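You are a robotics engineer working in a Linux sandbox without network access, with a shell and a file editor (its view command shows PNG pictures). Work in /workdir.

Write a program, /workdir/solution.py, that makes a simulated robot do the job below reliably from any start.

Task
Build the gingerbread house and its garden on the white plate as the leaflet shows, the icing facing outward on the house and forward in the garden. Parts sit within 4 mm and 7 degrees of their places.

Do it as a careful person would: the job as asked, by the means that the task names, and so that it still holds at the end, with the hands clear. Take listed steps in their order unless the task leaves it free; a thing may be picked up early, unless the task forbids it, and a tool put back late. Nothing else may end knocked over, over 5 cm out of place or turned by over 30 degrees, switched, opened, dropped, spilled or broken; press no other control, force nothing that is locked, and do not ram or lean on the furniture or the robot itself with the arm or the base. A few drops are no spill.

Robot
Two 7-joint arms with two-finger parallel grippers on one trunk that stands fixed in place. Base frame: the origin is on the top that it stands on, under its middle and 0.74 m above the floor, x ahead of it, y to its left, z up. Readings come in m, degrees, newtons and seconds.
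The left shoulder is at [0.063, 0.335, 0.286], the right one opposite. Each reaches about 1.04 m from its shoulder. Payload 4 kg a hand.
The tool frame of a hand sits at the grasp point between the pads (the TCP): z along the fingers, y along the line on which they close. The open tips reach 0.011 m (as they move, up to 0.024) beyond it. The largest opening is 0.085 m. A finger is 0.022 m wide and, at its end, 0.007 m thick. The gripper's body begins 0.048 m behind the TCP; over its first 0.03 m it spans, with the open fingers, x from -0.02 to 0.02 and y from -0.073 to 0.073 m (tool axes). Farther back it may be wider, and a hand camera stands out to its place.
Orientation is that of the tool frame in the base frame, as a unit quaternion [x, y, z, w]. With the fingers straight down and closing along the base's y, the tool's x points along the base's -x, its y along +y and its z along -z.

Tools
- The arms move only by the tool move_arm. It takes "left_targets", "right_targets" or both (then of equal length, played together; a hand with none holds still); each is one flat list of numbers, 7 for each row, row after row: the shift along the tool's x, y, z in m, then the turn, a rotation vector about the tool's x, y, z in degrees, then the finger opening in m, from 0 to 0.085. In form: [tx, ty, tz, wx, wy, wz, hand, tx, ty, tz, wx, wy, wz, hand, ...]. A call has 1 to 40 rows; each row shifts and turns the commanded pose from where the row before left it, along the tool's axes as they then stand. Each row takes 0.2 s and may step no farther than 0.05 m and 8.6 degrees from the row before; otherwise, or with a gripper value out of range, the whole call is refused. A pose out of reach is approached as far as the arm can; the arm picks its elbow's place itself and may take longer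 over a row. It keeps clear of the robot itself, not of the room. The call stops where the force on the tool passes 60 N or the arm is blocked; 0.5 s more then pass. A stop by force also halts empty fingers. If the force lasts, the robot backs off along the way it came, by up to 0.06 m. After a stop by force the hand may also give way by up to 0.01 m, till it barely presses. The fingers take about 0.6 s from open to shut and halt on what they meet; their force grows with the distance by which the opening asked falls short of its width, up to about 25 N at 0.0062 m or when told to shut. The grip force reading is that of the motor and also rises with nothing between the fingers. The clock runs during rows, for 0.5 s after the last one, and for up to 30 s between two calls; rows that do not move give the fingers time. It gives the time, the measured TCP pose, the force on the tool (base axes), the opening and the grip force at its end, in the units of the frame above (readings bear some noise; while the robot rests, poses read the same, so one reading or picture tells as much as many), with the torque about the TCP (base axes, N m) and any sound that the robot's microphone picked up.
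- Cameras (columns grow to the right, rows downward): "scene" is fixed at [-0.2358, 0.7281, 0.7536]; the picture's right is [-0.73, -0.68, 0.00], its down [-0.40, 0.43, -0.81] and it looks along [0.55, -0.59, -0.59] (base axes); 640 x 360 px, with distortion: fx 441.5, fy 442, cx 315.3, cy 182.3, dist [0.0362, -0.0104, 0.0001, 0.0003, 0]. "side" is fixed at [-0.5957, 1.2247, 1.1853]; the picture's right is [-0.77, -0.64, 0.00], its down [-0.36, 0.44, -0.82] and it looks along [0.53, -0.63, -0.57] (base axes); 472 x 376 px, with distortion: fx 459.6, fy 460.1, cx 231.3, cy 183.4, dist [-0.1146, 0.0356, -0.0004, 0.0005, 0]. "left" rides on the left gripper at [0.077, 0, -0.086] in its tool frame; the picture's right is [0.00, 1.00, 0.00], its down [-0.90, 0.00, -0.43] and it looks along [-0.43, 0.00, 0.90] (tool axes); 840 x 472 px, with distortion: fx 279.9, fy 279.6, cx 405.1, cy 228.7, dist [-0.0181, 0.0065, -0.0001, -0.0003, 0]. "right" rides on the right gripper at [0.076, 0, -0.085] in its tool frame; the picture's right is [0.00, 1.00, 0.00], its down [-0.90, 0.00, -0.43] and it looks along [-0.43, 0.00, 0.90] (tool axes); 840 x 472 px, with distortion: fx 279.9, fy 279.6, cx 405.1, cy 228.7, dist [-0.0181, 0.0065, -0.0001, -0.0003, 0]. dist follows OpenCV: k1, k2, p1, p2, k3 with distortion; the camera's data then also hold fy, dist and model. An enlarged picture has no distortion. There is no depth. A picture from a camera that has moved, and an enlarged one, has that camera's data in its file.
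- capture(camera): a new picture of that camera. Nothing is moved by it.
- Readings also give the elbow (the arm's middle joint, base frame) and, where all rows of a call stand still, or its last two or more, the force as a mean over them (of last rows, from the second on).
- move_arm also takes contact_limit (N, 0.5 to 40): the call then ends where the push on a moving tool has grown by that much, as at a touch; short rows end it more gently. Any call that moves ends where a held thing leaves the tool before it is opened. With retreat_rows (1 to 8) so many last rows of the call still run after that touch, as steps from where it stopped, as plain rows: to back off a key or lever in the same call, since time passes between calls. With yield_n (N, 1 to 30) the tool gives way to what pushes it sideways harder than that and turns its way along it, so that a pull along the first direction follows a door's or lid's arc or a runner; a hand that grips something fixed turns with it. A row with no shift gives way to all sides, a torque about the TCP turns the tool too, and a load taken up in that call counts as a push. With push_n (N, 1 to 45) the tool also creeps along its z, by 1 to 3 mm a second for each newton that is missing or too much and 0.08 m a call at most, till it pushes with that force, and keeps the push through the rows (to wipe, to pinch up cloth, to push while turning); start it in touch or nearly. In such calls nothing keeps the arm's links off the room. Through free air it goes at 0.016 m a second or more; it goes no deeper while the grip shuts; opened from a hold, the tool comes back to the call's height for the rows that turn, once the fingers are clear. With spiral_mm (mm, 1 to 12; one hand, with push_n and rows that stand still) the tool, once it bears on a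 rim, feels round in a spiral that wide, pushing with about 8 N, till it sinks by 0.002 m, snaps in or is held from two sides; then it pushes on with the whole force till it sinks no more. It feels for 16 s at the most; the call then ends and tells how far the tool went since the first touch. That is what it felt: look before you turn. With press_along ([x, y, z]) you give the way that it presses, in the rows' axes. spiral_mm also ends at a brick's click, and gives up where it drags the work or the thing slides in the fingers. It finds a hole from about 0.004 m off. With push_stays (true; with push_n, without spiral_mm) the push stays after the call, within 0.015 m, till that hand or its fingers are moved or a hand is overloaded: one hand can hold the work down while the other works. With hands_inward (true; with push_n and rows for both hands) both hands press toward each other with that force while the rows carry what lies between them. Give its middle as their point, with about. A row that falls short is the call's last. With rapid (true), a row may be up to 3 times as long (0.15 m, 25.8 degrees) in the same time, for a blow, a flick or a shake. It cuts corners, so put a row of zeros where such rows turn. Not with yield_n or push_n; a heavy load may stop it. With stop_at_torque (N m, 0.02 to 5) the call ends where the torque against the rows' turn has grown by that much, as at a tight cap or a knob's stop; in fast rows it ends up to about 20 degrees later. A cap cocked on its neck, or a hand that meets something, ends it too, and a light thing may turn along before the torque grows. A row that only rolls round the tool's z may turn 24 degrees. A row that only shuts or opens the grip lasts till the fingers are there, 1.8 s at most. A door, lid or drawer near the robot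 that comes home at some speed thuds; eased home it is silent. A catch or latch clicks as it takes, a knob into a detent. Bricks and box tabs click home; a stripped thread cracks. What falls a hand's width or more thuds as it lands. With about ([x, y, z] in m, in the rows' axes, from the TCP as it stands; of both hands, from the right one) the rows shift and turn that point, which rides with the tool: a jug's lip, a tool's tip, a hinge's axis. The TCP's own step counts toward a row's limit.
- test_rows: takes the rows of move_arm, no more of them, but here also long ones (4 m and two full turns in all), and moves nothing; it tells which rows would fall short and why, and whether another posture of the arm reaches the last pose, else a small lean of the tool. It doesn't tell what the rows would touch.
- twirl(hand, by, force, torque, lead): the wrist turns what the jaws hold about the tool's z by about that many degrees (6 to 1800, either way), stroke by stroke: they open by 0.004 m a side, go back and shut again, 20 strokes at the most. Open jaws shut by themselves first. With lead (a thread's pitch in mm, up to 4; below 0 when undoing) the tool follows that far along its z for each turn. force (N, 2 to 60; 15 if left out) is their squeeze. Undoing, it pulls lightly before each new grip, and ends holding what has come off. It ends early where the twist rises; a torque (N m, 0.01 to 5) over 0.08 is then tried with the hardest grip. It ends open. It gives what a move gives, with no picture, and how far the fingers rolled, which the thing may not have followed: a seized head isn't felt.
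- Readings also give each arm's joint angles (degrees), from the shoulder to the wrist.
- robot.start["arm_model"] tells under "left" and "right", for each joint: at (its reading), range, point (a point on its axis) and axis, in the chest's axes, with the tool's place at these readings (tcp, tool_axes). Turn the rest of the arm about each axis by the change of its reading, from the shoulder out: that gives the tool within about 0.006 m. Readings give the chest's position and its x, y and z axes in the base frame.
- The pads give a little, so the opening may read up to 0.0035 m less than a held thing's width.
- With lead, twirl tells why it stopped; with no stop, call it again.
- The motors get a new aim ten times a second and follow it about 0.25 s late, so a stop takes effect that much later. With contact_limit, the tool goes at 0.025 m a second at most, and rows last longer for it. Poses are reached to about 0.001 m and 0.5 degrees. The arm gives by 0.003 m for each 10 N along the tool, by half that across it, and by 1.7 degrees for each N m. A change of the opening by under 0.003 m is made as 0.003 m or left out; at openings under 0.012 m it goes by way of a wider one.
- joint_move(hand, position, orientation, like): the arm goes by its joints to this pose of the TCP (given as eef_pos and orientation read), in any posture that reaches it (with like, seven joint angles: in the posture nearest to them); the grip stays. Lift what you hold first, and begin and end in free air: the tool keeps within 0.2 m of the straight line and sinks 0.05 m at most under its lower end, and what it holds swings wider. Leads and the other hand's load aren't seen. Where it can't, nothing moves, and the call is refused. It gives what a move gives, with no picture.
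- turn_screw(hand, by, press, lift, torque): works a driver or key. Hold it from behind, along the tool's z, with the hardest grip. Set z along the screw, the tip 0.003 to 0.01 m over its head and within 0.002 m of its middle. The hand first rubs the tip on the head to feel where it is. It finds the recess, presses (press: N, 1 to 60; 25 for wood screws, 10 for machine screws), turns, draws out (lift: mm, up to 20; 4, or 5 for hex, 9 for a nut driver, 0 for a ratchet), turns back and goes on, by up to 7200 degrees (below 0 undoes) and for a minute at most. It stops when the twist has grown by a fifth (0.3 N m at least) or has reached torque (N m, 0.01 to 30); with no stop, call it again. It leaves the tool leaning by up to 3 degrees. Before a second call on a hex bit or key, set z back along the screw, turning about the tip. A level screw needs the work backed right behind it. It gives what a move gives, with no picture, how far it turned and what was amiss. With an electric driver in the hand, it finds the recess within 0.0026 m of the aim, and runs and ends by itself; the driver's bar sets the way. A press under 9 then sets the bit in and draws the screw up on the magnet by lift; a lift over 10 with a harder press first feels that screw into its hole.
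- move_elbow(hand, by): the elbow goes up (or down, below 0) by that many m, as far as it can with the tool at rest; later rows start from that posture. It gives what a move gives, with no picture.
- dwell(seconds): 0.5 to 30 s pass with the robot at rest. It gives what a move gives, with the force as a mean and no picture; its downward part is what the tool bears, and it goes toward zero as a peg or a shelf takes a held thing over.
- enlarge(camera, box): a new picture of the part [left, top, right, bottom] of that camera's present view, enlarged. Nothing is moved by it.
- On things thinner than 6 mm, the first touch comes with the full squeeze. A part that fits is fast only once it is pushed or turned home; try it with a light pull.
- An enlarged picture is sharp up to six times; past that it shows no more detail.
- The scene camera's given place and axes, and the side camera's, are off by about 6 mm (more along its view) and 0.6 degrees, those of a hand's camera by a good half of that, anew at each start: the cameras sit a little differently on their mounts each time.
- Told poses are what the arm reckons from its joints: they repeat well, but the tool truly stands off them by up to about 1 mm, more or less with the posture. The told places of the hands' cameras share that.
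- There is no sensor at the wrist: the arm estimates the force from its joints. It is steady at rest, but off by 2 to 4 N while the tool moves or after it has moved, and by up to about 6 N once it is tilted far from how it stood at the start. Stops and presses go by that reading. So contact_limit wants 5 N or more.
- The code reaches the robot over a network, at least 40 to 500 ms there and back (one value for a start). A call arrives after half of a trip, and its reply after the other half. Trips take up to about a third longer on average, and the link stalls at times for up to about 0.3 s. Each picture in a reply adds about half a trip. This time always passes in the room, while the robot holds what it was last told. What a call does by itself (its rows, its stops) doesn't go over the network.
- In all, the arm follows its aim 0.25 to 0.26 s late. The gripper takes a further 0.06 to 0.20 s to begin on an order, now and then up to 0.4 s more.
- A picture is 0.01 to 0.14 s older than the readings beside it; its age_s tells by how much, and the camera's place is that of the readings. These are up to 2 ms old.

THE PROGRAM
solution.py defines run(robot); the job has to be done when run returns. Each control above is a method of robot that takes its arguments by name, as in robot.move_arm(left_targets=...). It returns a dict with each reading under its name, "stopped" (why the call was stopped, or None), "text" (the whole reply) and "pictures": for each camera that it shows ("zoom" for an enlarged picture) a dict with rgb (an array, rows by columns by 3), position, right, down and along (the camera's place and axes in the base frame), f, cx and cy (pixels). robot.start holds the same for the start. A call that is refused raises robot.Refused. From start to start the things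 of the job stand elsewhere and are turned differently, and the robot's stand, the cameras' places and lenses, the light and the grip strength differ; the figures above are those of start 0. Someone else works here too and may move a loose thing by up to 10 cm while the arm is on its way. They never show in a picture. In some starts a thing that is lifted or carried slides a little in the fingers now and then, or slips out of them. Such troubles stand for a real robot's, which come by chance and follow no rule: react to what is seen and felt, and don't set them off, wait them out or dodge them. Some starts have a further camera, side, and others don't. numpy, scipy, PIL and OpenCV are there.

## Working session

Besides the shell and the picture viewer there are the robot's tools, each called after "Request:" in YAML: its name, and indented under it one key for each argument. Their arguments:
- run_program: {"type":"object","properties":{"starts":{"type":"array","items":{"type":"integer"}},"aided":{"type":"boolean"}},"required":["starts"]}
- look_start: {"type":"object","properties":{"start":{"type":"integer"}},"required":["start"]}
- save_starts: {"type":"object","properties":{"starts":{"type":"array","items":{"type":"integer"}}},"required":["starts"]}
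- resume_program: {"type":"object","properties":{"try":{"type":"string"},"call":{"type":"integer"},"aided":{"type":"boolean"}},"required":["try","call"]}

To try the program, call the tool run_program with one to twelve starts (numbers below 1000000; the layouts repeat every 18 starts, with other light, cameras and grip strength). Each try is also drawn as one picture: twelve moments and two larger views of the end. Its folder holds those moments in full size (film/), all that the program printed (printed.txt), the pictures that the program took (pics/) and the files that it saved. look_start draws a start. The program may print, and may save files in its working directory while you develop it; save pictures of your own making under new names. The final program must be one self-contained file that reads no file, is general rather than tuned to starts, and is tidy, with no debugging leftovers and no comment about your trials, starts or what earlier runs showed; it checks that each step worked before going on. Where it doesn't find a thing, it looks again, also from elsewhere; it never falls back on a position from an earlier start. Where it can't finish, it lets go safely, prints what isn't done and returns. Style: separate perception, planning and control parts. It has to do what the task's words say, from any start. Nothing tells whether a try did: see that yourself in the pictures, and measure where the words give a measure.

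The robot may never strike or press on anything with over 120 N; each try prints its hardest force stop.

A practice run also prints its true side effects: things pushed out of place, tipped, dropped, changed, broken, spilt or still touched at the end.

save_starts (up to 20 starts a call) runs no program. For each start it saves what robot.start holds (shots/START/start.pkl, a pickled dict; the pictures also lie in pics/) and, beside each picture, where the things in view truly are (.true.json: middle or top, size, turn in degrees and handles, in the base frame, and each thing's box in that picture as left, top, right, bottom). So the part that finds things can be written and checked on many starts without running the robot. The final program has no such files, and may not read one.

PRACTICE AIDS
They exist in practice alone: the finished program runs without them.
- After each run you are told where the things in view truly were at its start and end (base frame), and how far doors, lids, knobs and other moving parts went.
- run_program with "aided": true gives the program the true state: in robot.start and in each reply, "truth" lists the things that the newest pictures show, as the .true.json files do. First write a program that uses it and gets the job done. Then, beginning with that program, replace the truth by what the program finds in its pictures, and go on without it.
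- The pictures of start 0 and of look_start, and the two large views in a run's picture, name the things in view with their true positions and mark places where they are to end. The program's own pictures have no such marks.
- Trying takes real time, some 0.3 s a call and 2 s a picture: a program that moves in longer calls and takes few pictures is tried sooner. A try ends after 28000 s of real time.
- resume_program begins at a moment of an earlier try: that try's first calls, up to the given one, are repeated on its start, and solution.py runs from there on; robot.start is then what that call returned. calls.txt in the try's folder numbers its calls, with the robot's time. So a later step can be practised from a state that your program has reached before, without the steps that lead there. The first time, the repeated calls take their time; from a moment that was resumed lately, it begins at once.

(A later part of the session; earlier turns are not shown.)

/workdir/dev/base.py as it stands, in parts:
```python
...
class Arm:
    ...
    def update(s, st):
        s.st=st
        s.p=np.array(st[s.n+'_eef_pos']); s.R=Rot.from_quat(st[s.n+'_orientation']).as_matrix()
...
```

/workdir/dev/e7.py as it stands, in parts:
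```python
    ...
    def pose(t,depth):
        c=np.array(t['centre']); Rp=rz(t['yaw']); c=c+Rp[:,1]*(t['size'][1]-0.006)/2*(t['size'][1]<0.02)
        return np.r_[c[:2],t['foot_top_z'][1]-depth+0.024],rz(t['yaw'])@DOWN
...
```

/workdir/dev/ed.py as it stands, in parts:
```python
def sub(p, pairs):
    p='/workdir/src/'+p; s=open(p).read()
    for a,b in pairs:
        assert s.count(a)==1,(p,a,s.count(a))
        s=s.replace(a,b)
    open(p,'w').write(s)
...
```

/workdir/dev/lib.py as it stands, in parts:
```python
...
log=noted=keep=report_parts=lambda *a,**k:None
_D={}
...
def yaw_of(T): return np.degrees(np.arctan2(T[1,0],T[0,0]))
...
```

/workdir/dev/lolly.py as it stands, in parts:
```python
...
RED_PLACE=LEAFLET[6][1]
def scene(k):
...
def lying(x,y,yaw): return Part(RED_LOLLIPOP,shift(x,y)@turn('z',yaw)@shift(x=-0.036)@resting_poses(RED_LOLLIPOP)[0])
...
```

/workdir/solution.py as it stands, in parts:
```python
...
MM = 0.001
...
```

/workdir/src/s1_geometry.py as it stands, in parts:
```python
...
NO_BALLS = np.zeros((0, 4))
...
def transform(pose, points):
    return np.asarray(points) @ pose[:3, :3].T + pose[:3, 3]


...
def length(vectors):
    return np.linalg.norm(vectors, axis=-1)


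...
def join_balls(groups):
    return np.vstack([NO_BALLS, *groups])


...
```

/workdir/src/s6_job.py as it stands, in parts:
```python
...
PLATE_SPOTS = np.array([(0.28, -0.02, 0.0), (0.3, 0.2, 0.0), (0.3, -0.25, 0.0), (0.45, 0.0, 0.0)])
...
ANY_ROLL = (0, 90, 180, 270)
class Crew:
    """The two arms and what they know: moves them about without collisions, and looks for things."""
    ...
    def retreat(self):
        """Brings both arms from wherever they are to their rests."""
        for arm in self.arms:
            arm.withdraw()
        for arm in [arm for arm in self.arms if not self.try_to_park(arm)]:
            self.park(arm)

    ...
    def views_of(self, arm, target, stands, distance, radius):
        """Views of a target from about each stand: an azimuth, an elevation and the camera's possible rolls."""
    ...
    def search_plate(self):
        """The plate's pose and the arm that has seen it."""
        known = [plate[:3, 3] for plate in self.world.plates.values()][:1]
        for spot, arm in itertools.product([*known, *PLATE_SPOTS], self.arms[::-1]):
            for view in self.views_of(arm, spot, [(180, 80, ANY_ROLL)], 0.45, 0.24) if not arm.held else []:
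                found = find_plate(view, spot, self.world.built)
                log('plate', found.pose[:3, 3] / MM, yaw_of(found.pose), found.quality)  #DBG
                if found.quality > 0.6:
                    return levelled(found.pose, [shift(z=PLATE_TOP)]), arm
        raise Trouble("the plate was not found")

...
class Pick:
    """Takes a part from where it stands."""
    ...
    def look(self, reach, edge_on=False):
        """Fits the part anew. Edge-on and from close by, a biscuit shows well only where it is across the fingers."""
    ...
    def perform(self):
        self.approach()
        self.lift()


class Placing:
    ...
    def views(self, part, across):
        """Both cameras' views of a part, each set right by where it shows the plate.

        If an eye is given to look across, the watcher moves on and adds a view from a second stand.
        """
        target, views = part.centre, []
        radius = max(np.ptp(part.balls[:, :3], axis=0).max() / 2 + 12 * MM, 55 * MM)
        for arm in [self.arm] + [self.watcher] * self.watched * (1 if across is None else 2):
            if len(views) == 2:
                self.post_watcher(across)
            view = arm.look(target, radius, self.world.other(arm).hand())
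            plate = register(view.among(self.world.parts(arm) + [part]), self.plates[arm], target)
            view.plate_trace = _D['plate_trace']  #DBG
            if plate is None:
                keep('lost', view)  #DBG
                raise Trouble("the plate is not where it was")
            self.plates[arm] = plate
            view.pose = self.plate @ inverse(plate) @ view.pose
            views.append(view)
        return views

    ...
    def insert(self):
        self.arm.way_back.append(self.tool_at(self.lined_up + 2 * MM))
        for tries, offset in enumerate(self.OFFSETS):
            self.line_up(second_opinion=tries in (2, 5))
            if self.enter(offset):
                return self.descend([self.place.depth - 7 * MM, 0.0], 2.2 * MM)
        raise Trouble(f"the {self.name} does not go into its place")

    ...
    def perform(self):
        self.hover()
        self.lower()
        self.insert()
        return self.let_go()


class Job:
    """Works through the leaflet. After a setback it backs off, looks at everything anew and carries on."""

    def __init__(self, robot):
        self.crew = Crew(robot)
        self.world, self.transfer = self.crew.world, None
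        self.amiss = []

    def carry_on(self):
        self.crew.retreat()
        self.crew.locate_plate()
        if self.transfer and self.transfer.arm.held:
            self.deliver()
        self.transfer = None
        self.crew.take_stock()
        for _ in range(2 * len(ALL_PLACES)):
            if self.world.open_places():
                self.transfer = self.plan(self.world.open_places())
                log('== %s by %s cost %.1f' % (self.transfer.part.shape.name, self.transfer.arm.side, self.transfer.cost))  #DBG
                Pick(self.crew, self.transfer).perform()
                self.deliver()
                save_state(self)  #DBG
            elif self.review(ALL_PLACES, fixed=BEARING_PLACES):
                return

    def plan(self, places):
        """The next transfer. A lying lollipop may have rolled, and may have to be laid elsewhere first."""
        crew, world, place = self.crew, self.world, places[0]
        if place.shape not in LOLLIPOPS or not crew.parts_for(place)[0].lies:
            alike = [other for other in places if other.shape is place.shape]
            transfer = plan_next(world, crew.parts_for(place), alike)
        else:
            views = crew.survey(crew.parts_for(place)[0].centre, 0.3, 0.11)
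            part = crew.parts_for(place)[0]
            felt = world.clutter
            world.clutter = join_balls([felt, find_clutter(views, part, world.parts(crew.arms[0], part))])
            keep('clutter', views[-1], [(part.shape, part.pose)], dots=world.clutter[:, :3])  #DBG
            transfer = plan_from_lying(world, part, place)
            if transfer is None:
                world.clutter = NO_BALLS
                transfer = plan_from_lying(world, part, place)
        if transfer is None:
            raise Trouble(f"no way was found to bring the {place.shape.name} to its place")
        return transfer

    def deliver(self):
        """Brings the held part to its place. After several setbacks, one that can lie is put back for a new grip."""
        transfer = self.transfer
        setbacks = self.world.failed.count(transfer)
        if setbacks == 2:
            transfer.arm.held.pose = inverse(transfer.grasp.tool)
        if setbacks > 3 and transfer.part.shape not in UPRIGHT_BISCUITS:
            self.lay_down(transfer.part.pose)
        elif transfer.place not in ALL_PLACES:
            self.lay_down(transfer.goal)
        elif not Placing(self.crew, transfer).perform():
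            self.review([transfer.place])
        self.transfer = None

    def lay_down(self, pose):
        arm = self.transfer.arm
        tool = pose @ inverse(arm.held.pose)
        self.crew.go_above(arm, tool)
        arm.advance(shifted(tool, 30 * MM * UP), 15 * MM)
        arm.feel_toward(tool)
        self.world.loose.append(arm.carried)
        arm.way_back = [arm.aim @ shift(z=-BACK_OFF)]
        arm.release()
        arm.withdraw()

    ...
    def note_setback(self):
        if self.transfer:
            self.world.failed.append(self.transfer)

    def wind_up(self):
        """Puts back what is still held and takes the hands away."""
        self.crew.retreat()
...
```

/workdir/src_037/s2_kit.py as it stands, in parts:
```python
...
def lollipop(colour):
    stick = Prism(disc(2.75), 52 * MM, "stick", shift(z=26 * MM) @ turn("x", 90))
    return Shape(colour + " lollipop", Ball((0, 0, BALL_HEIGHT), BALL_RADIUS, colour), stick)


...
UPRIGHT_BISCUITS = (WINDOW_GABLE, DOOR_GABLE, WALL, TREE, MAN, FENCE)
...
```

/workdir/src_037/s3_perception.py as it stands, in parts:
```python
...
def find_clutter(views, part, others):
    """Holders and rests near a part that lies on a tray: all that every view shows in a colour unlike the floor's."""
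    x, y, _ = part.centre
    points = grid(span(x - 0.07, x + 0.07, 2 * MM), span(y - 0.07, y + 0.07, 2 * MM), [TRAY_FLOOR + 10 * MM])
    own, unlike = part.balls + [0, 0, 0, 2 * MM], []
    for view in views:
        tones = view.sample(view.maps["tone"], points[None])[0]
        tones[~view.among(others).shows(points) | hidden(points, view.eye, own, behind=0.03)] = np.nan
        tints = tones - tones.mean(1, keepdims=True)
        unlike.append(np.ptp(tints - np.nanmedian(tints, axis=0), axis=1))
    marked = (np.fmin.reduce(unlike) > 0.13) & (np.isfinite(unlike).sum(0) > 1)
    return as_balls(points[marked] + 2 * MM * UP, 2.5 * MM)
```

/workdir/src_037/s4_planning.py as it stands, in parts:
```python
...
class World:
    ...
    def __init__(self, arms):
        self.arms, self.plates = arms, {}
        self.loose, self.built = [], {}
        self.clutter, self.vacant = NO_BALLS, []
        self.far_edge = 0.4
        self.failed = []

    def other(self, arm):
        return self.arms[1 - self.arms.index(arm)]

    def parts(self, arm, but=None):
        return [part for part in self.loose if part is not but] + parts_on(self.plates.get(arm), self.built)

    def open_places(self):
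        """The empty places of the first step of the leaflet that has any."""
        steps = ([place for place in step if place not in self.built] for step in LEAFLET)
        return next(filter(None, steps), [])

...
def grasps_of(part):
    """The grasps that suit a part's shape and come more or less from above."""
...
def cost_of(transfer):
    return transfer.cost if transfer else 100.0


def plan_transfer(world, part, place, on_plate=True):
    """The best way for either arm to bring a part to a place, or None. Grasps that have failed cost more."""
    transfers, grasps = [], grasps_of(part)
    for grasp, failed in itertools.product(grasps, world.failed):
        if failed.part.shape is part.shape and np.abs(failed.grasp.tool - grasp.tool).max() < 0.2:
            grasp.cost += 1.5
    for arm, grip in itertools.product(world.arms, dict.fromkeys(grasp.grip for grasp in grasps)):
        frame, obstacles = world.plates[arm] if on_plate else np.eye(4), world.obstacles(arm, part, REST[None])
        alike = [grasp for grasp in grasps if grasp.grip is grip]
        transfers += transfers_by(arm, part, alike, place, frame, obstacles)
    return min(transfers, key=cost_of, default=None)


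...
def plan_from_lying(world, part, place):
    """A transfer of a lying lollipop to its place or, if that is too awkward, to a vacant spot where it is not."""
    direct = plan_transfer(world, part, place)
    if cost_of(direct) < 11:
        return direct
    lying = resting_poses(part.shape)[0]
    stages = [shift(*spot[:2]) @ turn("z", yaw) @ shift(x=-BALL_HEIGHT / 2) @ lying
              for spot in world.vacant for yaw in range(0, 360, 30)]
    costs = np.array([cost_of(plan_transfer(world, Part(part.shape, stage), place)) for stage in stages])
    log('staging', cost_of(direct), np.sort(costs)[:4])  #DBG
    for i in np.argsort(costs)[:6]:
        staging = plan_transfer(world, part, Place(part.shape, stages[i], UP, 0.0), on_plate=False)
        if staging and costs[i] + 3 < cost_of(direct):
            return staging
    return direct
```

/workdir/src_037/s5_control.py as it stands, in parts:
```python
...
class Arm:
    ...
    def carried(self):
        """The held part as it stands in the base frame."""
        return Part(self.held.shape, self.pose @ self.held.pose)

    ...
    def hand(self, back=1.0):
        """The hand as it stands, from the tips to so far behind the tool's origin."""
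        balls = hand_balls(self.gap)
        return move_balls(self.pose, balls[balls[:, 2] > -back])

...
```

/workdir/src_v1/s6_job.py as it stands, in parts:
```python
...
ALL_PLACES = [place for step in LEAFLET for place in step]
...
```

```bash
cd /workdir/dev; python3 - <<'E'
from ed import *
sub('s4_planning.py',[
("""        self.arms, self.plates = arms, {}
""","""        self.arms, self.workers, self.plates = arms, arms, {}
"""),
("""    def other(self, arm):
        return self.arms[1 - self.arms.index(arm)]
""","""    def other(self, arm):
        return self.arms[1 - self.arms.index(arm)]

    def supposing(self, **changes):
        world = copy.copy(self)
        vars(world).update(changes)
        return world
"""),
('''    """The best way for either arm to bring a part to a place, or None. Grasps that have failed cost more."""
    transfers, grasps = [], grasps_of(part)
''','''    """The best way for a free arm to bring a part to a place, or None. Grasps that have failed cost more."""
    transfers, grasps, arms = [], grasps_of(part), [arm for arm in world.workers if not arm.held]
'''),
("itertools.product(world.arms, dict.fromkeys(grasp.grip for grasp in grasps))","itertools.product(arms, dict.fromkeys(grasp.grip for grasp in grasps))"),
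("""            return staging
    return direct
""","""            return staging
    return direct


def plan_making_room(world, part, place):
    \"\"\"A transfer of the biscuit beside a lying lollipop, by the arm that is less needed for the lollipop.\"\"\"
    biscuits = [other for other in world.loose if other.shape in UPRIGHT_BISCUITS and other.sure]
    if not biscuits or any(arm.held for arm in world.arms):
        return None
    biscuit = min(biscuits, key=lambda other: length(other.centre - part.centre))
    goals = [goal for goal in ALL_PLACES if goal.shape is biscuit.shape and goal not in world.built]
    options = []
    for arm in world.arms:
        later = world.supposing(workers=[arm], built={**world.built, place: place.pose})
        early = min((plan_transfer(later, biscuit, goal) for goal in goals), key=cost_of, default=None)
        cleared = world.supposing(workers=[world.other(arm)], loose=[p for p in world.loose if p is not biscuit])
        follower = early and plan_from_lying(cleared, part, place)
        log('room', arm.side, cost_of(early), cost_of(follower))  #DBG
        options += [(early.cost + follower.cost, early)] if follower else []
    return min(options, key=lambda option: option[0])[1] if options else None
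"""),
])
sub('s6_job.py',[
("""        for spot, arm in itertools.product([*known, *PLATE_SPOTS], self.arms[::-1]):
            for view in self.views_of(arm, spot, [(180, 80, ANY_ROLL)], 0.45, 0.24) if not arm.held else []:
""","""        arms = [arm for arm in self.arms if not arm.held] or self.arms
        for spot, arm in itertools.product([*known, *PLATE_SPOTS], arms[::-1]):
            for view in self.views_of(arm, spot, [(180, 80, ANY_ROLL)], 0.45, 0.24):
"""),
("""            view = arm.look(target, radius, self.world.other(arm).hand())
""","""            load = arm.carried.balls if arm is self.watcher and arm.held else NO_BALLS
            view = arm.look(target, radius, join_balls([self.world.other(arm).hand(), load]))
"""),
('''    """Works through the leaflet. After a setback it backs off, looks at everything anew and carries on."""

    def __init__(self, robot):
        self.crew = Crew(robot)
        self.world, self.transfer = self.crew.world, None
        self.amiss = []
''','''    """Works through the leaflet. After a setback it backs off, looks at everything anew and carries on.

    A part that has been picked up early, to make room, stays in the hand until its turn comes.
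    """

    def __init__(self, robot):
        self.crew = Crew(robot)
        self.world, self.transfer, self.early = self.crew.world, None, None
        self.amiss = []
'''),
("""            if self.world.open_places():
                self.transfer = self.plan(self.world.open_places())
                log('== %s by %s cost %.1f' % (self.transfer.part.shape.name, self.transfer.arm.side, self.transfer.cost))  #DBG
                Pick(self.crew, self.transfer).perform()
                self.deliver()
""","""            if self.world.open_places():
                self.fetch(self.world.open_places())
                self.deliver()
"""),
('''    def plan(self, places):
        """The next transfer. A lying lollipop may have rolled, and may have to be laid elsewhere first."""
''','''    def fetch(self, places):
        if self.early and self.early.place in places:
            self.transfer, self.early = self.early, None
            log('== %s by %s cost %.1f' % (self.transfer.part.shape.name, self.transfer.arm.side, self.transfer.cost))  #DBG
        else:
            self.transfer = self.plan(places)
            log('== %s by %s cost %.1f' % (self.transfer.part.shape.name, self.transfer.arm.side, self.transfer.cost))  #DBG
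            Pick(self.crew, self.transfer).perform()

    def plan(self, places):
        """The next transfer. A lying lollipop may have rolled, may be hemmed in or may have to be laid elsewhere."""
'''),
("""                transfer = plan_from_lying(world, part, place)
        if transfer is None:
""","""                transfer = plan_from_lying(world, part, place) or plan_making_room(world, part, place)
            if _D.get('room') and not self.early: transfer = plan_making_room(world, part, place) or transfer  #DBG
        if transfer is None:
"""),
("""            self.lay_down(transfer.part.pose)
        elif transfer.place not in ALL_PLACES:
            self.lay_down(transfer.goal)
""","""            self.lay_down(transfer.arm, transfer.part.pose)
        elif transfer.place not in ALL_PLACES:
            self.lay_down(transfer.arm, transfer.goal)
        elif transfer.place not in self.world.open_places():
            self.early = transfer
"""),
("""    def lay_down(self, pose):
        arm = self.transfer.arm
""","""    def lay_down(self, arm, pose):
"""),
("""            self.world.failed.append(self.transfer)
""","""            self.world.failed.append(self.transfer)
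        if self.early and not self.early.arm.held:
            self.early = None
"""),
("""        if self.transfer and self.transfer.arm.held:
            self.lay_down(self.transfer.part.pose)
            self.crew.retreat()
""","""        for transfer in (self.transfer, self.early):
            if transfer and transfer.arm.held:
                self.lay_down(transfer.arm, transfer.part.pose)
                self.crew.retreat()
"""),
])
E
cd ..; cat dev/build.py; cat > dev/lolly2.py <<'E'
import sys; sys.path.insert(0,'/workdir/dev')
from lolly import *
import lib; vars(lib)['log']=lambda *a:print('   ',*a) if a[0]=='room' else None
for k in map(int,sys.argv[1:]):
    crew,tray=scene(k); w=crew.world
    p=lying(*transform(tray,[-0.026,0.052,0])[:2],yaw_of(tray)+114); w.loose.append(p); w.clutter=NO_BALLS; t=time.time()
    d=plan_from_lying(w,p,RED_PLACE); e=plan_making_room(w,p,RED_PLACE)
    print(k,'direct',cost_of(d),'early',e and (e.arm.side,e.place.pose[0,3],round(e.cost,1)),'%.0f s'%(time.time()-t),flush=True)
E
(python3 dev/lolly2.py 10 0 2 4 6 8 12 14 16 > /tmp/a.txt &  python3 dev/lolly2.py 1 3 5 7 9 11 13 15 17 > /tmp/b.txt; wait); cat /tmp/a.txt /tmp/b.txt
```

```text
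import glob, sys, re
src=''.join(open(f).read() for f in sorted(glob.glob('/workdir/src/s[0-9]*.py')))
if 'final' in sys.argv:
    src=''.join(l for l in src.splitlines(True) if not l.rstrip().endswith('#DBG')).rstrip()+'\n'
else:
    src+=open('/workdir/dev/dbg.py').read()
    for a in sys.argv[1:]: src+=open(a).read()
compile(src,'solution.py','exec')
open('/workdir/solution.py','w').write(src); print(len(src.splitlines()),'lines')
Still running in the background as job /tmp/bash_jobs.1000/b315f1827368 (pid 7234).
```

```bash
cat /tmp/a.txt /tmp/b.txt
```

```text
    room right 5.666200477672028 4.135983258161682
    room left 3.342371304913846 6.825182675456196
10 direct 100.0 early ('right', np.float64(-0.073), np.float64(5.7)) 179 s
    room right 3.978834895076694 4.857131892984218
    room left 3.017166180080768 6.854405842221751
0 direct 11.89420423398347 early ('right', np.float64(-0.073), np.float64(4.0)) 161 s
    room right 2.909617494639382 12.390687564149218
    room left 3.0645927065113554 6.751368205716776
2 direct 100.0 early ('left', np.float64(0.073), np.float64(3.1)) 179 s
    room right 3.323187798329103 3.9844726127914685
    room left 2.9899882043872026 6.759605554737397
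4 direct 11.820486861014505 early ('right', np.float64(-0.073), np.float64(3.3)) 162 s
    room right 5.1478279451220414 7.052104413238982
    room left 3.0089380515653543 6.697350947588125
6 direct 100.0 early ('left', np.float64(-0.073), np.float64(3.0)) 179 s
    room right 4.430818691609481 3.948010706481008
    room left 3.308710366726608 6.706743057311456
8 direct 100.0 early ('right', np.float64(-0.073), np.float64(4.4)) 179 s
    room right 3.5794102573928797 3.909766090063356
    room left 3.0789431597278654 6.262891092647722
12 direct 100.0 early ('right', np.float64(-0.073), np.float64(3.6)) 163 s
    room right 4.010690295986634 3.85125932030828
    room left 3.091814613139097 5.598222375673583
1 direct 100.0 early ('right', np.float64(-0.073), np.float64(4.0)) 174 s
    room right 4.576646743059045 3.8810919888839264
    room left 3.0780040065433525 6.797501323073487
3 direct 100.0 early ('right', np.float64(-0.073), np.float64(4.6)) 151 s
    room right 2.754799397737518 12.422036963995353
    room left 3.083723188256752 6.7148191158369945
5 direct 100.0 early ('left', np.float64(0.073), np.float64(3.1)) 189 s
    room right 4.513818271692376 4.173295418043389
    room left 3.063521825327612 7.1964411306344465
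7 direct 100.0 early ('right', np.float64(-0.073), np.float64(4.5)) 169 s
    room right 2.904504671373123 13.760287663105412
    room left 3.004456073090014 6.748884553950178
9 direct 100.0 early ('left', np.float64(0.073), np.float64(3.0)) 167 s
    room right 5.593814793954053 4.130575915397959
    room left 3.298824695903625 7.239044342644934
11 direct 100.0 early ('right', np.float64(-0.073), np.float64(5.6)) 180 s
    room right 6.425791562934759 12.87650133909036
    room left 3.0655329238970417 7.009320048791819
13 direct 100.0 early ('left', np.float64(-0.073), np.float64(3.1)) 169 s
```

```bash
kill -- -$(cat /tmp/bash_jobs.1000/b315f1827368/pid) 2>/dev/null; cd /workdir/dev; python3 - <<'E'
from ed import *
sub('s3_perception.py',[("    own, unlike = part.balls + [0, 0, 0, 2 * MM], []\n","    own, unlike = part.balls + [0, 0, 0, 2 * MM], [np.full(len(points), np.nan)]\n")])
E
echo "_D['room'] = True" > /workdir/dev/force_room.py; cd ..; python3 dev/build.py dev/force_room.py; sleep 2; pgrep -af lolly2
```

```text
2235 lines
```

Request:
run_program:
  starts: [154,149,156,152,153,157,159,160]

```text
start 154: the program ran to its end; ended at 1394 s after 842 calls; force stops 0; side effects: none; picture: runs/038_start154/film.png
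truly, at the start (base frame, m): building plate middle [0.23, -0.028, 0.008], turned 91.0 degrees; door gable middle [0.318, 0.334, 0.063], turned -90.0 degrees; window gable middle [0.393, 0.334, 0.063], turned -90.0 degrees; side wall biscuit middle [0.249, 0.334, 0.037], turned -90.0 degrees; side wall biscuit middle [0.184, 0.334, 0.037], turned -90.0 degrees; biscuit tree middle [0.383, -0.281, 0.043], turned -94.0 degrees; biscuit tree middle [0.377, -0.365, 0.043], turned -94.0 degrees; gingerbread man middle [0.372, -0.45, 0.04], turned -94.0 degrees; biscuit fence middle [0.204, -0.274, 0.026], turned -94.0 degrees; biscuit fence middle [0.289, -0.28, 0.026], turned -94.0 degrees; roof biscuit middle [0.361, 0.199, 0.016], turned -90.0 degrees; roof biscuit middle [0.217, 0.199, 0.016], turned -90.0 degrees; candy stick middle [0.238, -0.452, 0.021], turned -94.0 degrees; red lollipop middle [0.253, -0.3, 0.014], turned -148.0 degrees; yellow lollipop middle [0.208, -0.375, 0.042], turned -94.0 degrees; yellow t-shirt middle [0.539, -0.02, 0.04], its own corners (two of the hem, then the upper outer ends) [[0.458, -0.015, 0.007], [0.534, 0.003, 0.006], [0.555, -0.118, 0.006], [0.478, 0.053, 0.008]], the middle of its top edge [0.631, -0.073, 0.007], 17% lying open
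truly, at the end (base frame, m): building plate middle [0.23, -0.028, 0.008], turned 91.0 degrees; door gable middle [0.25, -0.028, 0.063], turned 91.0 degrees; window gable middle [0.154, -0.03, 0.063], turned -89.0 degrees; side wall biscuit middle [0.2, 0.018, 0.037], turned -179.0 degrees; side wall biscuit middle [0.202, -0.075, 0.037], turned 1.0 degrees; biscuit tree middle [0.183, -0.125, 0.043], turned 91.0 degrees; biscuit tree middle [0.179, 0.067, 0.043], turned 91.0 degrees; gingerbread man middle [0.309, -0.027, 0.04], turned 91.0 degrees; biscuit fence middle [0.309, -0.1, 0.026], turned 91.0 degrees; biscuit fence middle [0.307, 0.046, 0.026], turned 91.0 degrees; roof biscuit middle [0.202, -0.067, 0.099], turned 91.0 degrees; roof biscuit middle [0.201, 0.009, 0.099], turned -89.0 degrees; candy stick middle [0.202, -0.029, 0.126], turned -89.0 degrees; red lollipop middle [0.252, -0.126, 0.042], turned -48.0 degrees; yellow lollipop middle [0.245, 0.069, 0.042], turned -107.0 degrees; leaflet middle [0.547, 0.356, 0.133], turned -90.0 degrees
The house and its garden are built.

start 149: the program ran to its end; ended at 1507 s after 771 calls; force stops 0; side effects: none; picture: runs/038_start149/film.png
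truly, at the start (base frame, m): building plate middle [0.317, 0.014, 0.008], turned -91.0 degrees; door gable middle [0.368, 0.384, 0.063], turned -90.0 degrees; window gable middle [0.443, 0.384, 0.063], turned -90.0 degrees; side wall biscuit middle [0.299, 0.384, 0.037], turned -90.0 degrees; side wall biscuit middle [0.234, 0.384, 0.037], turned -90.0 degrees; biscuit tree middle [0.419, -0.261, 0.043], turned -103.0 degrees; biscuit tree middle [0.4, -0.343, 0.043], turned -103.0 degrees; gingerbread man middle [0.382, -0.426, 0.04], turned -103.0 degrees; biscuit fence middle [0.243, -0.226, 0.026], turned -103.0 degrees; biscuit fence middle [0.326, -0.245, 0.026], turned -103.0 degrees; roof biscuit middle [0.411, 0.249, 0.016], turned -90.0 degrees; roof biscuit middle [0.267, 0.249, 0.016], turned -90.0 degrees; candy stick middle [0.249, -0.407, 0.021], turned -103.0 degrees; red lollipop middle [0.287, -0.263, 0.014], turned 24.0 degrees; yellow lollipop middle [0.231, -0.326, 0.042], turned -103.0 degrees; yellow t-shirt middle [0.589, 0.03, 0.04], its own corners (two of the hem, then the upper outer ends) [[0.508, 0.035, 0.007], [0.584, 0.053, 0.006], [0.605, -0.068, 0.006], [0.528, 0.103, 0.008]], the middle of its top edge [0.681, -0.023, 0.007], 17% lying open
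truly, at the end (base frame, m): building plate middle [0.317, 0.014, 0.008], turned -91.0 degrees; door gable middle [0.297, 0.014, 0.063], turned -91.0 degrees; window gable middle [0.393, 0.013, 0.063], turned 89.0 degrees; side wall biscuit middle [0.344, -0.033, 0.037], turned -1.0 degrees; side wall biscuit middle [0.346, 0.06, 0.037], turned 179.0 degrees; biscuit tree middle [0.365, -0.083, 0.043], turned -91.0 degrees; biscuit tree middle [0.367, 0.109, 0.043], turned -90.0 degrees; gingerbread man middle [0.238, 0.015, 0.04], turned -90.0 degrees; biscuit fence middle [0.24, 0.087, 0.026], turned -91.0 degrees; biscuit fence middle [0.238, -0.058, 0.026], turned -91.0 degrees; roof biscuit middle [0.344, -0.025, 0.099], turned 89.0 degrees; roof biscuit middle [0.345, 0.052, 0.099], turned -91.0 degrees; candy stick middle [0.345, 0.013, 0.126], turned -91.0 degrees; red lollipop middle [0.298, 0.112, 0.042], turned 86.0 degrees; yellow lollipop middle [0.296, -0.084, 0.042], turned -115.0 degrees; leaflet middle [0.59, 0.41, 0.133], turned -90.0 degrees
The house and its garden are built.

start 156: the program ran to its end; ended at 1442 s after 821 calls; force stops 0; side effects: none; picture: runs/038_start156/film.png
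truly, at the start (base frame, m): building plate middle [0.324, -0.04, 0.008], turned -98.0 degrees; door gable middle [0.368, 0.334, 0.063], turned -90.0 degrees; window gable middle [0.443, 0.334, 0.063], turned -90.0 degrees; side wall biscuit middle [0.299, 0.334, 0.037], turned -90.0 degrees; side wall biscuit middle [0.234, 0.334, 0.037], turned -90.0 degrees; biscuit tree middle [0.41, -0.264, 0.043], turned -87.0 degrees; biscuit tree middle [0.414, -0.349, 0.043], turned -87.0 degrees; gingerbread man middle [0.418, -0.434, 0.04], turned -87.0 degrees; biscuit fence middle [0.232, -0.277, 0.026], turned -87.0 degrees; biscuit fence middle [0.316, -0.273, 0.026], turned -87.0 degrees; roof biscuit middle [0.411, 0.199, 0.016], turned -90.0 degrees; roof biscuit middle [0.267, 0.199, 0.016], turned -90.0 degrees; candy stick middle [0.284, -0.45, 0.021], turned -87.0 degrees; red lollipop middle [0.368, -0.377, 0.014], turned 72.0 degrees; yellow lollipop middle [0.246, -0.376, 0.042], turned -87.0 degrees; blue biscuit tray middle [0.32, -0.353, 0.01], turned -87.0 degrees
truly, at the end (base frame, m): building plate middle [0.324, -0.04, 0.008], turned -98.0 degrees; door gable middle [0.305, -0.037, 0.063], turned -98.0 degrees; window gable middle [0.399, -0.051, 0.063], turned 82.0 degrees; side wall biscuit middle [0.359, 0.002, 0.037], turned 172.0 degrees; side wall biscuit middle [0.345, -0.09, 0.037], turned -8.0 degrees; biscuit tree middle [0.358, -0.142, 0.043], turned -98.0 degrees; biscuit tree middle [0.386, 0.048, 0.043], turned -98.0 degrees; gingerbread man middle [0.246, -0.028, 0.04], turned -98.0 degrees; biscuit fence middle [0.237, -0.101, 0.026], turned -99.0 degrees; biscuit fence middle [0.258, 0.044, 0.026], turned -98.0 degrees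; roof biscuit middle [0.346, -0.082, 0.099], turned 82.0 degrees; roof biscuit middle [0.357, -0.006, 0.099], turned -98.0 degrees; candy stick middle [0.353, -0.044, 0.126], turned -98.0 degrees; red lollipop middle [0.318, 0.06, 0.042], turned 13.0 degrees; yellow lollipop middle [0.291, -0.134, 0.042], turned 91.0 degrees
Setback: the red lollipop slipped out of the fingers
The house and its garden are built.

start 152: the program ran to its end; ended at 1470 s after 764 calls; force stops 0; side effects: none; picture: runs/038_start152/film.png
truly, at the start (base frame, m): building plate middle [0.228, -0.002, 0.008], turned 103.0 degrees; door gable middle [0.368, 0.384, 0.063], turned -90.0 degrees; window gable middle [0.443, 0.384, 0.063], turned -90.0 degrees; side wall biscuit middle [0.299, 0.384, 0.037], turned -90.0 degrees; side wall biscuit middle [0.234, 0.384, 0.037], turned -90.0 degrees; biscuit tree middle [0.385, -0.233, 0.043], turned -88.0 degrees; biscuit tree middle [0.388, -0.318, 0.043], turned -88.0 degrees; gingerbread man middle [0.391, -0.403, 0.04], turned -88.0 degrees; biscuit fence middle [0.206, -0.245, 0.026], turned -88.0 degrees; biscuit fence middle [0.291, -0.242, 0.026], turned -88.0 degrees; roof biscuit middle [0.411, 0.249, 0.016], turned -90.0 degrees; roof biscuit middle [0.267, 0.249, 0.016], turned -90.0 degrees; candy stick middle [0.258, -0.418, 0.021], turned -88.0 degrees; red lollipop middle [0.318, -0.336, 0.014], turned 180.0 degrees; yellow lollipop middle [0.22, -0.345, 0.042], turned -88.0 degrees; yellow t-shirt middle [0.589, 0.03, 0.04], its own corners (two of the hem, then the upper outer ends) [[0.508, 0.035, 0.007], [0.584, 0.053, 0.006], [0.605, -0.068, 0.006], [0.528, 0.103, 0.008]], the middle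 of its top edge [0.681, -0.023, 0.007], 17% lying open
truly, at the end (base frame, m): building plate middle [0.228, -0.002, 0.008], turned 103.0 degrees; door gable middle [0.248, 0.002, 0.063], turned 103.0 degrees; window gable middle [0.155, -0.019, 0.063], turned -77.0 degrees; side wall biscuit middle [0.191, 0.037, 0.037], turned -167.0 degrees; side wall biscuit middle [0.211, -0.054, 0.037], turned 13.0 degrees; biscuit tree middle [0.202, -0.107, 0.043], turned 103.0 degrees; biscuit tree middle [0.159, 0.08, 0.043], turned 103.0 degrees; gingerbread man middle [0.305, 0.016, 0.04], turned 103.0 degrees; biscuit fence middle [0.321, -0.056, 0.026], turned 103.0 degrees; biscuit fence middle [0.288, 0.086, 0.026], turned 103.0 degrees; roof biscuit middle [0.21, -0.046, 0.099], turned 103.0 degrees; roof biscuit middle [0.193, 0.029, 0.099], turned -77.0 degrees; candy stick middle [0.203, -0.008, 0.126], turned -77.0 degrees; red lollipop middle [0.27, -0.093, 0.042], turned 9.0 degrees; yellow lollipop middle [0.226, 0.098, 0.042], turned -104.0 degrees; leaflet middle [0.59, 0.41, 0.133], turned -90.0 degrees
The house and its garden are built.

start 153: the program ran to its end; ended at 1662 s after 1011 calls; force stops 0; side effects: none; picture: runs/038_start153/film.png
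truly, at the start (base frame, m): building plate middle [0.275, 0.008, 0.008], turned -82.0 degrees; door gable middle [0.368, 0.384, 0.063], turned -90.0 degrees; window gable middle [0.443, 0.384, 0.063], turned -90.0 degrees; side wall biscuit middle [0.299, 0.384, 0.037], turned -90.0 degrees; side wall biscuit middle [0.234, 0.384, 0.037], turned -90.0 degrees; biscuit tree middle [0.403, -0.212, 0.043], turned -91.0 degrees; biscuit tree middle [0.401, -0.297, 0.043], turned -91.0 degrees; gingerbread man middle [0.4, -0.382, 0.04], turned -91.0 degrees; biscuit fence middle [0.224, -0.214, 0.026], turned -91.0 degrees; biscuit fence middle [0.309, -0.215, 0.026], turned -91.0 degrees; roof biscuit middle [0.411, 0.249, 0.016], turned -90.0 degrees; roof biscuit middle [0.267, 0.249, 0.016], turned -90.0 degrees; candy stick middle [0.266, -0.39, 0.021], turned -91.0 degrees; red lollipop middle [0.369, -0.26, 0.014], turned -77.0 degrees; yellow lollipop middle [0.232, -0.314, 0.042], turned -91.0 degrees; yellow t-shirt middle [0.589, 0.03, 0.04], its own corners (two of the hem, then the upper outer ends) [[0.508, 0.035, 0.007], [0.584, 0.053, 0.006], [0.605, -0.068, 0.006], [0.528, 0.103, 0.008]], the middle of its top edge [0.681, -0.023, 0.007], 17% lying open
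truly, at the end (base frame, m): building plate middle [0.275, 0.008, 0.008], turned -82.0 degrees; door gable middle [0.255, 0.005, 0.063], turned -82.0 degrees; window gable middle [0.349, 0.018, 0.063], turned 98.0 degrees; side wall biscuit middle [0.309, -0.034, 0.037], turned 8.0 degrees; side wall biscuit middle [0.296, 0.058, 0.037], turned -172.0 degrees; biscuit tree middle [0.309, 0.11, 0.043], turned -81.0 degrees; biscuit tree middle [0.336, -0.081, 0.043], turned -82.0 degrees; gingerbread man middle [0.4, -0.382, 0.04], turned -91.0 degrees; biscuit fence middle [0.224, -0.214, 0.026], turned -91.0 degrees; biscuit fence middle [0.309, -0.214, 0.031], turned -91.0 degrees; roof biscuit middle [0.297, 0.05, 0.099], turned -82.0 degrees; roof biscuit middle [0.307, -0.026, 0.099], turned 98.0 degrees; candy stick middle [0.303, 0.012, 0.126], turned -82.0 degrees; red lollipop middle [0.259, 0.252, 0.013], turned -82.0 degrees; yellow lollipop middle [0.268, -0.092, 0.042], turned -102.0 degrees; leaflet middle [0.59, 0.41, 0.133], turned -90.0 degrees
Setback: the red lollipop is not seen in the fingers
Setback: the red lollipop does not go into its place
Setback: the red lollipop slipped out of the fingers
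Setback: no red lollipop was found
Setback: the red lollipop is not seen in the fingers
Not done: red lollipop, fence, fence, gingerbread man

start 157: the program ran to its end; ended at 1390 s after 802 calls; force stops 0; side effects: none; picture: runs/038_start157/film.png
truly, at the start (base frame, m): building plate middle [0.271, -0.058, 0.008], turned 2.0 degrees; door gable middle [0.318, 0.334, 0.063], turned -90.0 degrees; window gable middle [0.393, 0.334, 0.063], turned -90.0 degrees; side wall biscuit middle [0.249, 0.334, 0.037], turned -90.0 degrees; side wall biscuit middle [0.184, 0.334, 0.037], turned -90.0 degrees; biscuit tree middle [0.382, -0.277, 0.043], turned -95.0 degrees; biscuit tree middle [0.375, -0.361, 0.043], turned -95.0 degrees; gingerbread man middle [0.367, -0.446, 0.04], turned -95.0 degrees; biscuit fence middle [0.204, -0.265, 0.026], turned -95.0 degrees; biscuit fence middle [0.288, -0.273, 0.026], turned -95.0 degrees; roof biscuit middle [0.361, 0.199, 0.016], turned -90.0 degrees; roof biscuit middle [0.217, 0.199, 0.016], turned -90.0 degrees; candy stick middle [0.233, -0.444, 0.021], turned -95.0 degrees; red lollipop middle [0.316, -0.345, 0.013], turned -119.0 degrees; yellow lollipop middle [0.205, -0.366, 0.042], turned -95.0 degrees; yellow t-shirt middle [0.539, -0.02, 0.04], its own corners (two of the hem, then the upper outer ends) [[0.458, -0.015, 0.007], [0.534, 0.003, 0.006], [0.555, -0.118, 0.006], [0.478, 0.053, 0.008]], the middle of its top edge [0.631, -0.073, 0.007], 17% lying open
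truly, at the end (base frame, m): building plate middle [0.271, -0.058, 0.008], turned 2.0 degrees; door gable middle [0.271, -0.078, 0.063], turned 2.0 degrees; window gable middle [0.268, 0.017, 0.063], turned -178.0 degrees; side wall biscuit middle [0.316, -0.029, 0.037], turned 92.0 degrees; side wall biscuit middle [0.223, -0.032, 0.037], turned -88.0 degrees; biscuit tree middle [0.172, -0.014, 0.043], turned 2.0 degrees; biscuit tree middle [0.364, -0.006, 0.043], turned 2.0 degrees; gingerbread man middle [0.273, -0.138, 0.04], turned 1.0 degrees; biscuit fence middle [0.346, -0.134, 0.026], turned 2.0 degrees; biscuit fence middle [0.201, -0.139, 0.026], turned 3.0 degrees; roof biscuit middle [0.308, -0.029, 0.099], turned -178.0 degrees; roof biscuit middle [0.231, -0.032, 0.099], turned 2.0 degrees; candy stick middle [0.269, -0.03, 0.126], turned 2.0 degrees; red lollipop middle [0.173, -0.082, 0.042], turned 29.0 degrees; yellow lollipop middle [0.369, -0.074, 0.042], turned -129.0 degrees; leaflet middle [0.552, 0.358, 0.133], turned -91.0 degrees
The house and its garden are built.

start 159: the program ran to its end; ended at 1472 s after 767 calls; force stops 0; side effects: none; picture: runs/038_start159/film.png
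truly, at the start (base frame, m): building plate middle [0.278, -0.076, 0.008], turned 12.0 degrees; door gable middle [0.368, 0.284, 0.063], turned -90.0 degrees; window gable middle [0.443, 0.284, 0.063], turned -90.0 degrees; side wall biscuit middle [0.299, 0.284, 0.037], turned -90.0 degrees; side wall biscuit middle [0.234, 0.284, 0.037], turned -90.0 degrees; biscuit tree middle [0.428, -0.313, 0.043], turned -88.0 degrees; biscuit tree middle [0.431, -0.398, 0.043], turned -88.0 degrees; gingerbread man middle [0.433, -0.483, 0.04], turned -88.0 degrees; biscuit fence middle [0.249, -0.324, 0.026], turned -88.0 degrees; biscuit fence middle [0.334, -0.321, 0.026], turned -88.0 degrees; roof biscuit middle [0.411, 0.149, 0.016], turned -90.0 degrees; roof biscuit middle [0.267, 0.149, 0.016], turned -90.0 degrees; candy stick middle [0.3, -0.498, 0.021], turned -88.0 degrees; red lollipop middle [0.388, -0.429, 0.014], turned 60.0 degrees; yellow lollipop middle [0.263, -0.424, 0.042], turned -88.0 degrees; blue biscuit tray middle [0.337, -0.401, 0.01], turned -88.0 degrees
truly, at the end (base frame, m): building plate middle [0.278, -0.076, 0.008], turned 12.0 degrees; door gable middle [0.282, -0.095, 0.063], turned 12.0 degrees; window gable middle [0.262, -0.002, 0.063], turned -168.0 degrees; side wall biscuit middle [0.227, -0.057, 0.037], turned -78.0 degrees; side wall biscuit middle [0.318, -0.039, 0.037], turned 102.0 degrees; biscuit tree middle [0.174, -0.048, 0.043], turned 12.0 degrees; biscuit tree middle [0.362, -0.008, 0.043], turned 12.0 degrees; gingerbread man middle [0.294, -0.153, 0.04], turned 12.0 degrees; biscuit fence middle [0.222, -0.167, 0.026], turned 12.0 degrees; biscuit fence middle [0.365, -0.137, 0.026], turned 12.0 degrees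; roof biscuit middle [0.235, -0.056, 0.099], turned 12.0 degrees; roof biscuit middle [0.31, -0.04, 0.099], turned -168.0 degrees; candy stick middle [0.272, -0.048, 0.126], turned 12.0 degrees; red lollipop middle [0.186, -0.116, 0.042], turned -143.0 degrees; yellow lollipop middle [0.378, -0.075, 0.042], turned -74.0 degrees; blue biscuit tray middle [0.337, -0.401, 0.01], turned -88.0 degrees
The house and its garden are built.

start 160: the program ran to its end; ended at 1420 s after 789 calls; force stops 0; side effects: none; picture: runs/038_start160/film.png
truly, at the start (base frame, m): building plate middle [0.266, 0.011, 0.008], turned -68.0 degrees; door gable middle [0.368, 0.384, 0.063], turned -90.0 degrees; window gable middle [0.443, 0.384, 0.063], turned -90.0 degrees; side wall biscuit middle [0.299, 0.384, 0.037], turned -90.0 degrees; side wall biscuit middle [0.234, 0.384, 0.037], turned -90.0 degrees; biscuit tree middle [0.399, -0.239, 0.043], turned -96.0 degrees; biscuit tree middle [0.391, -0.323, 0.043], turned -96.0 degrees; gingerbread man middle [0.382, -0.408, 0.04], turned -96.0 degrees; biscuit fence middle [0.221, -0.225, 0.026], turned -96.0 degrees; biscuit fence middle [0.306, -0.234, 0.026], turned -96.0 degrees; roof biscuit middle [0.411, 0.249, 0.016], turned -90.0 degrees; roof biscuit middle [0.267, 0.249, 0.016], turned -90.0 degrees; candy stick middle [0.248, -0.404, 0.021], turned -96.0 degrees; red lollipop middle [0.278, -0.371, 0.014], turned -91.0 degrees; yellow lollipop middle [0.221, -0.326, 0.042], turned -96.0 degrees; yellow t-shirt middle [0.589, 0.03, 0.04], its own corners (two of the hem, then the upper outer ends) [[0.508, 0.035, 0.007], [0.584, 0.053, 0.006], [0.605, -0.068, 0.006], [0.528, 0.103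, 0.008]], the middle of its top edge [0.681, -0.023, 0.007], 17% lying open
truly, at the end (base frame, m): building plate middle [0.266, 0.011, 0.008], turned -68.0 degrees; door gable middle [0.248, 0.004, 0.063], turned -68.0 degrees; window gable middle [0.336, 0.039, 0.063], turned 112.0 degrees; side wall biscuit middle [0.309, -0.021, 0.037], turned 22.0 degrees; side wall biscuit middle [0.275, 0.065, 0.037], turned -158.0 degrees; biscuit tree middle [0.347, -0.06, 0.043], turned -68.0 degrees; biscuit tree middle [0.275, 0.118, 0.043], turned -68.0 degrees; gingerbread man middle [0.192, -0.018, 0.04], turned -67.0 degrees; biscuit fence middle [0.22, -0.085, 0.026], turned -68.0 degrees; biscuit fence middle [0.166, 0.051, 0.026], turned -68.0 degrees; roof biscuit middle [0.307, -0.014, 0.099], turned 112.0 degrees; roof biscuit middle [0.277, 0.057, 0.099], turned -68.0 degrees; candy stick middle [0.292, 0.022, 0.126], turned 112.0 degrees; red lollipop middle [0.21, 0.097, 0.042], turned -130.0 degrees; yellow lollipop middle [0.284, -0.087, 0.042], turned -97.0 degrees; leaflet middle [0.601, 0.411, 0.133], turned -91.0 degrees
The house and its garden are built.
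```

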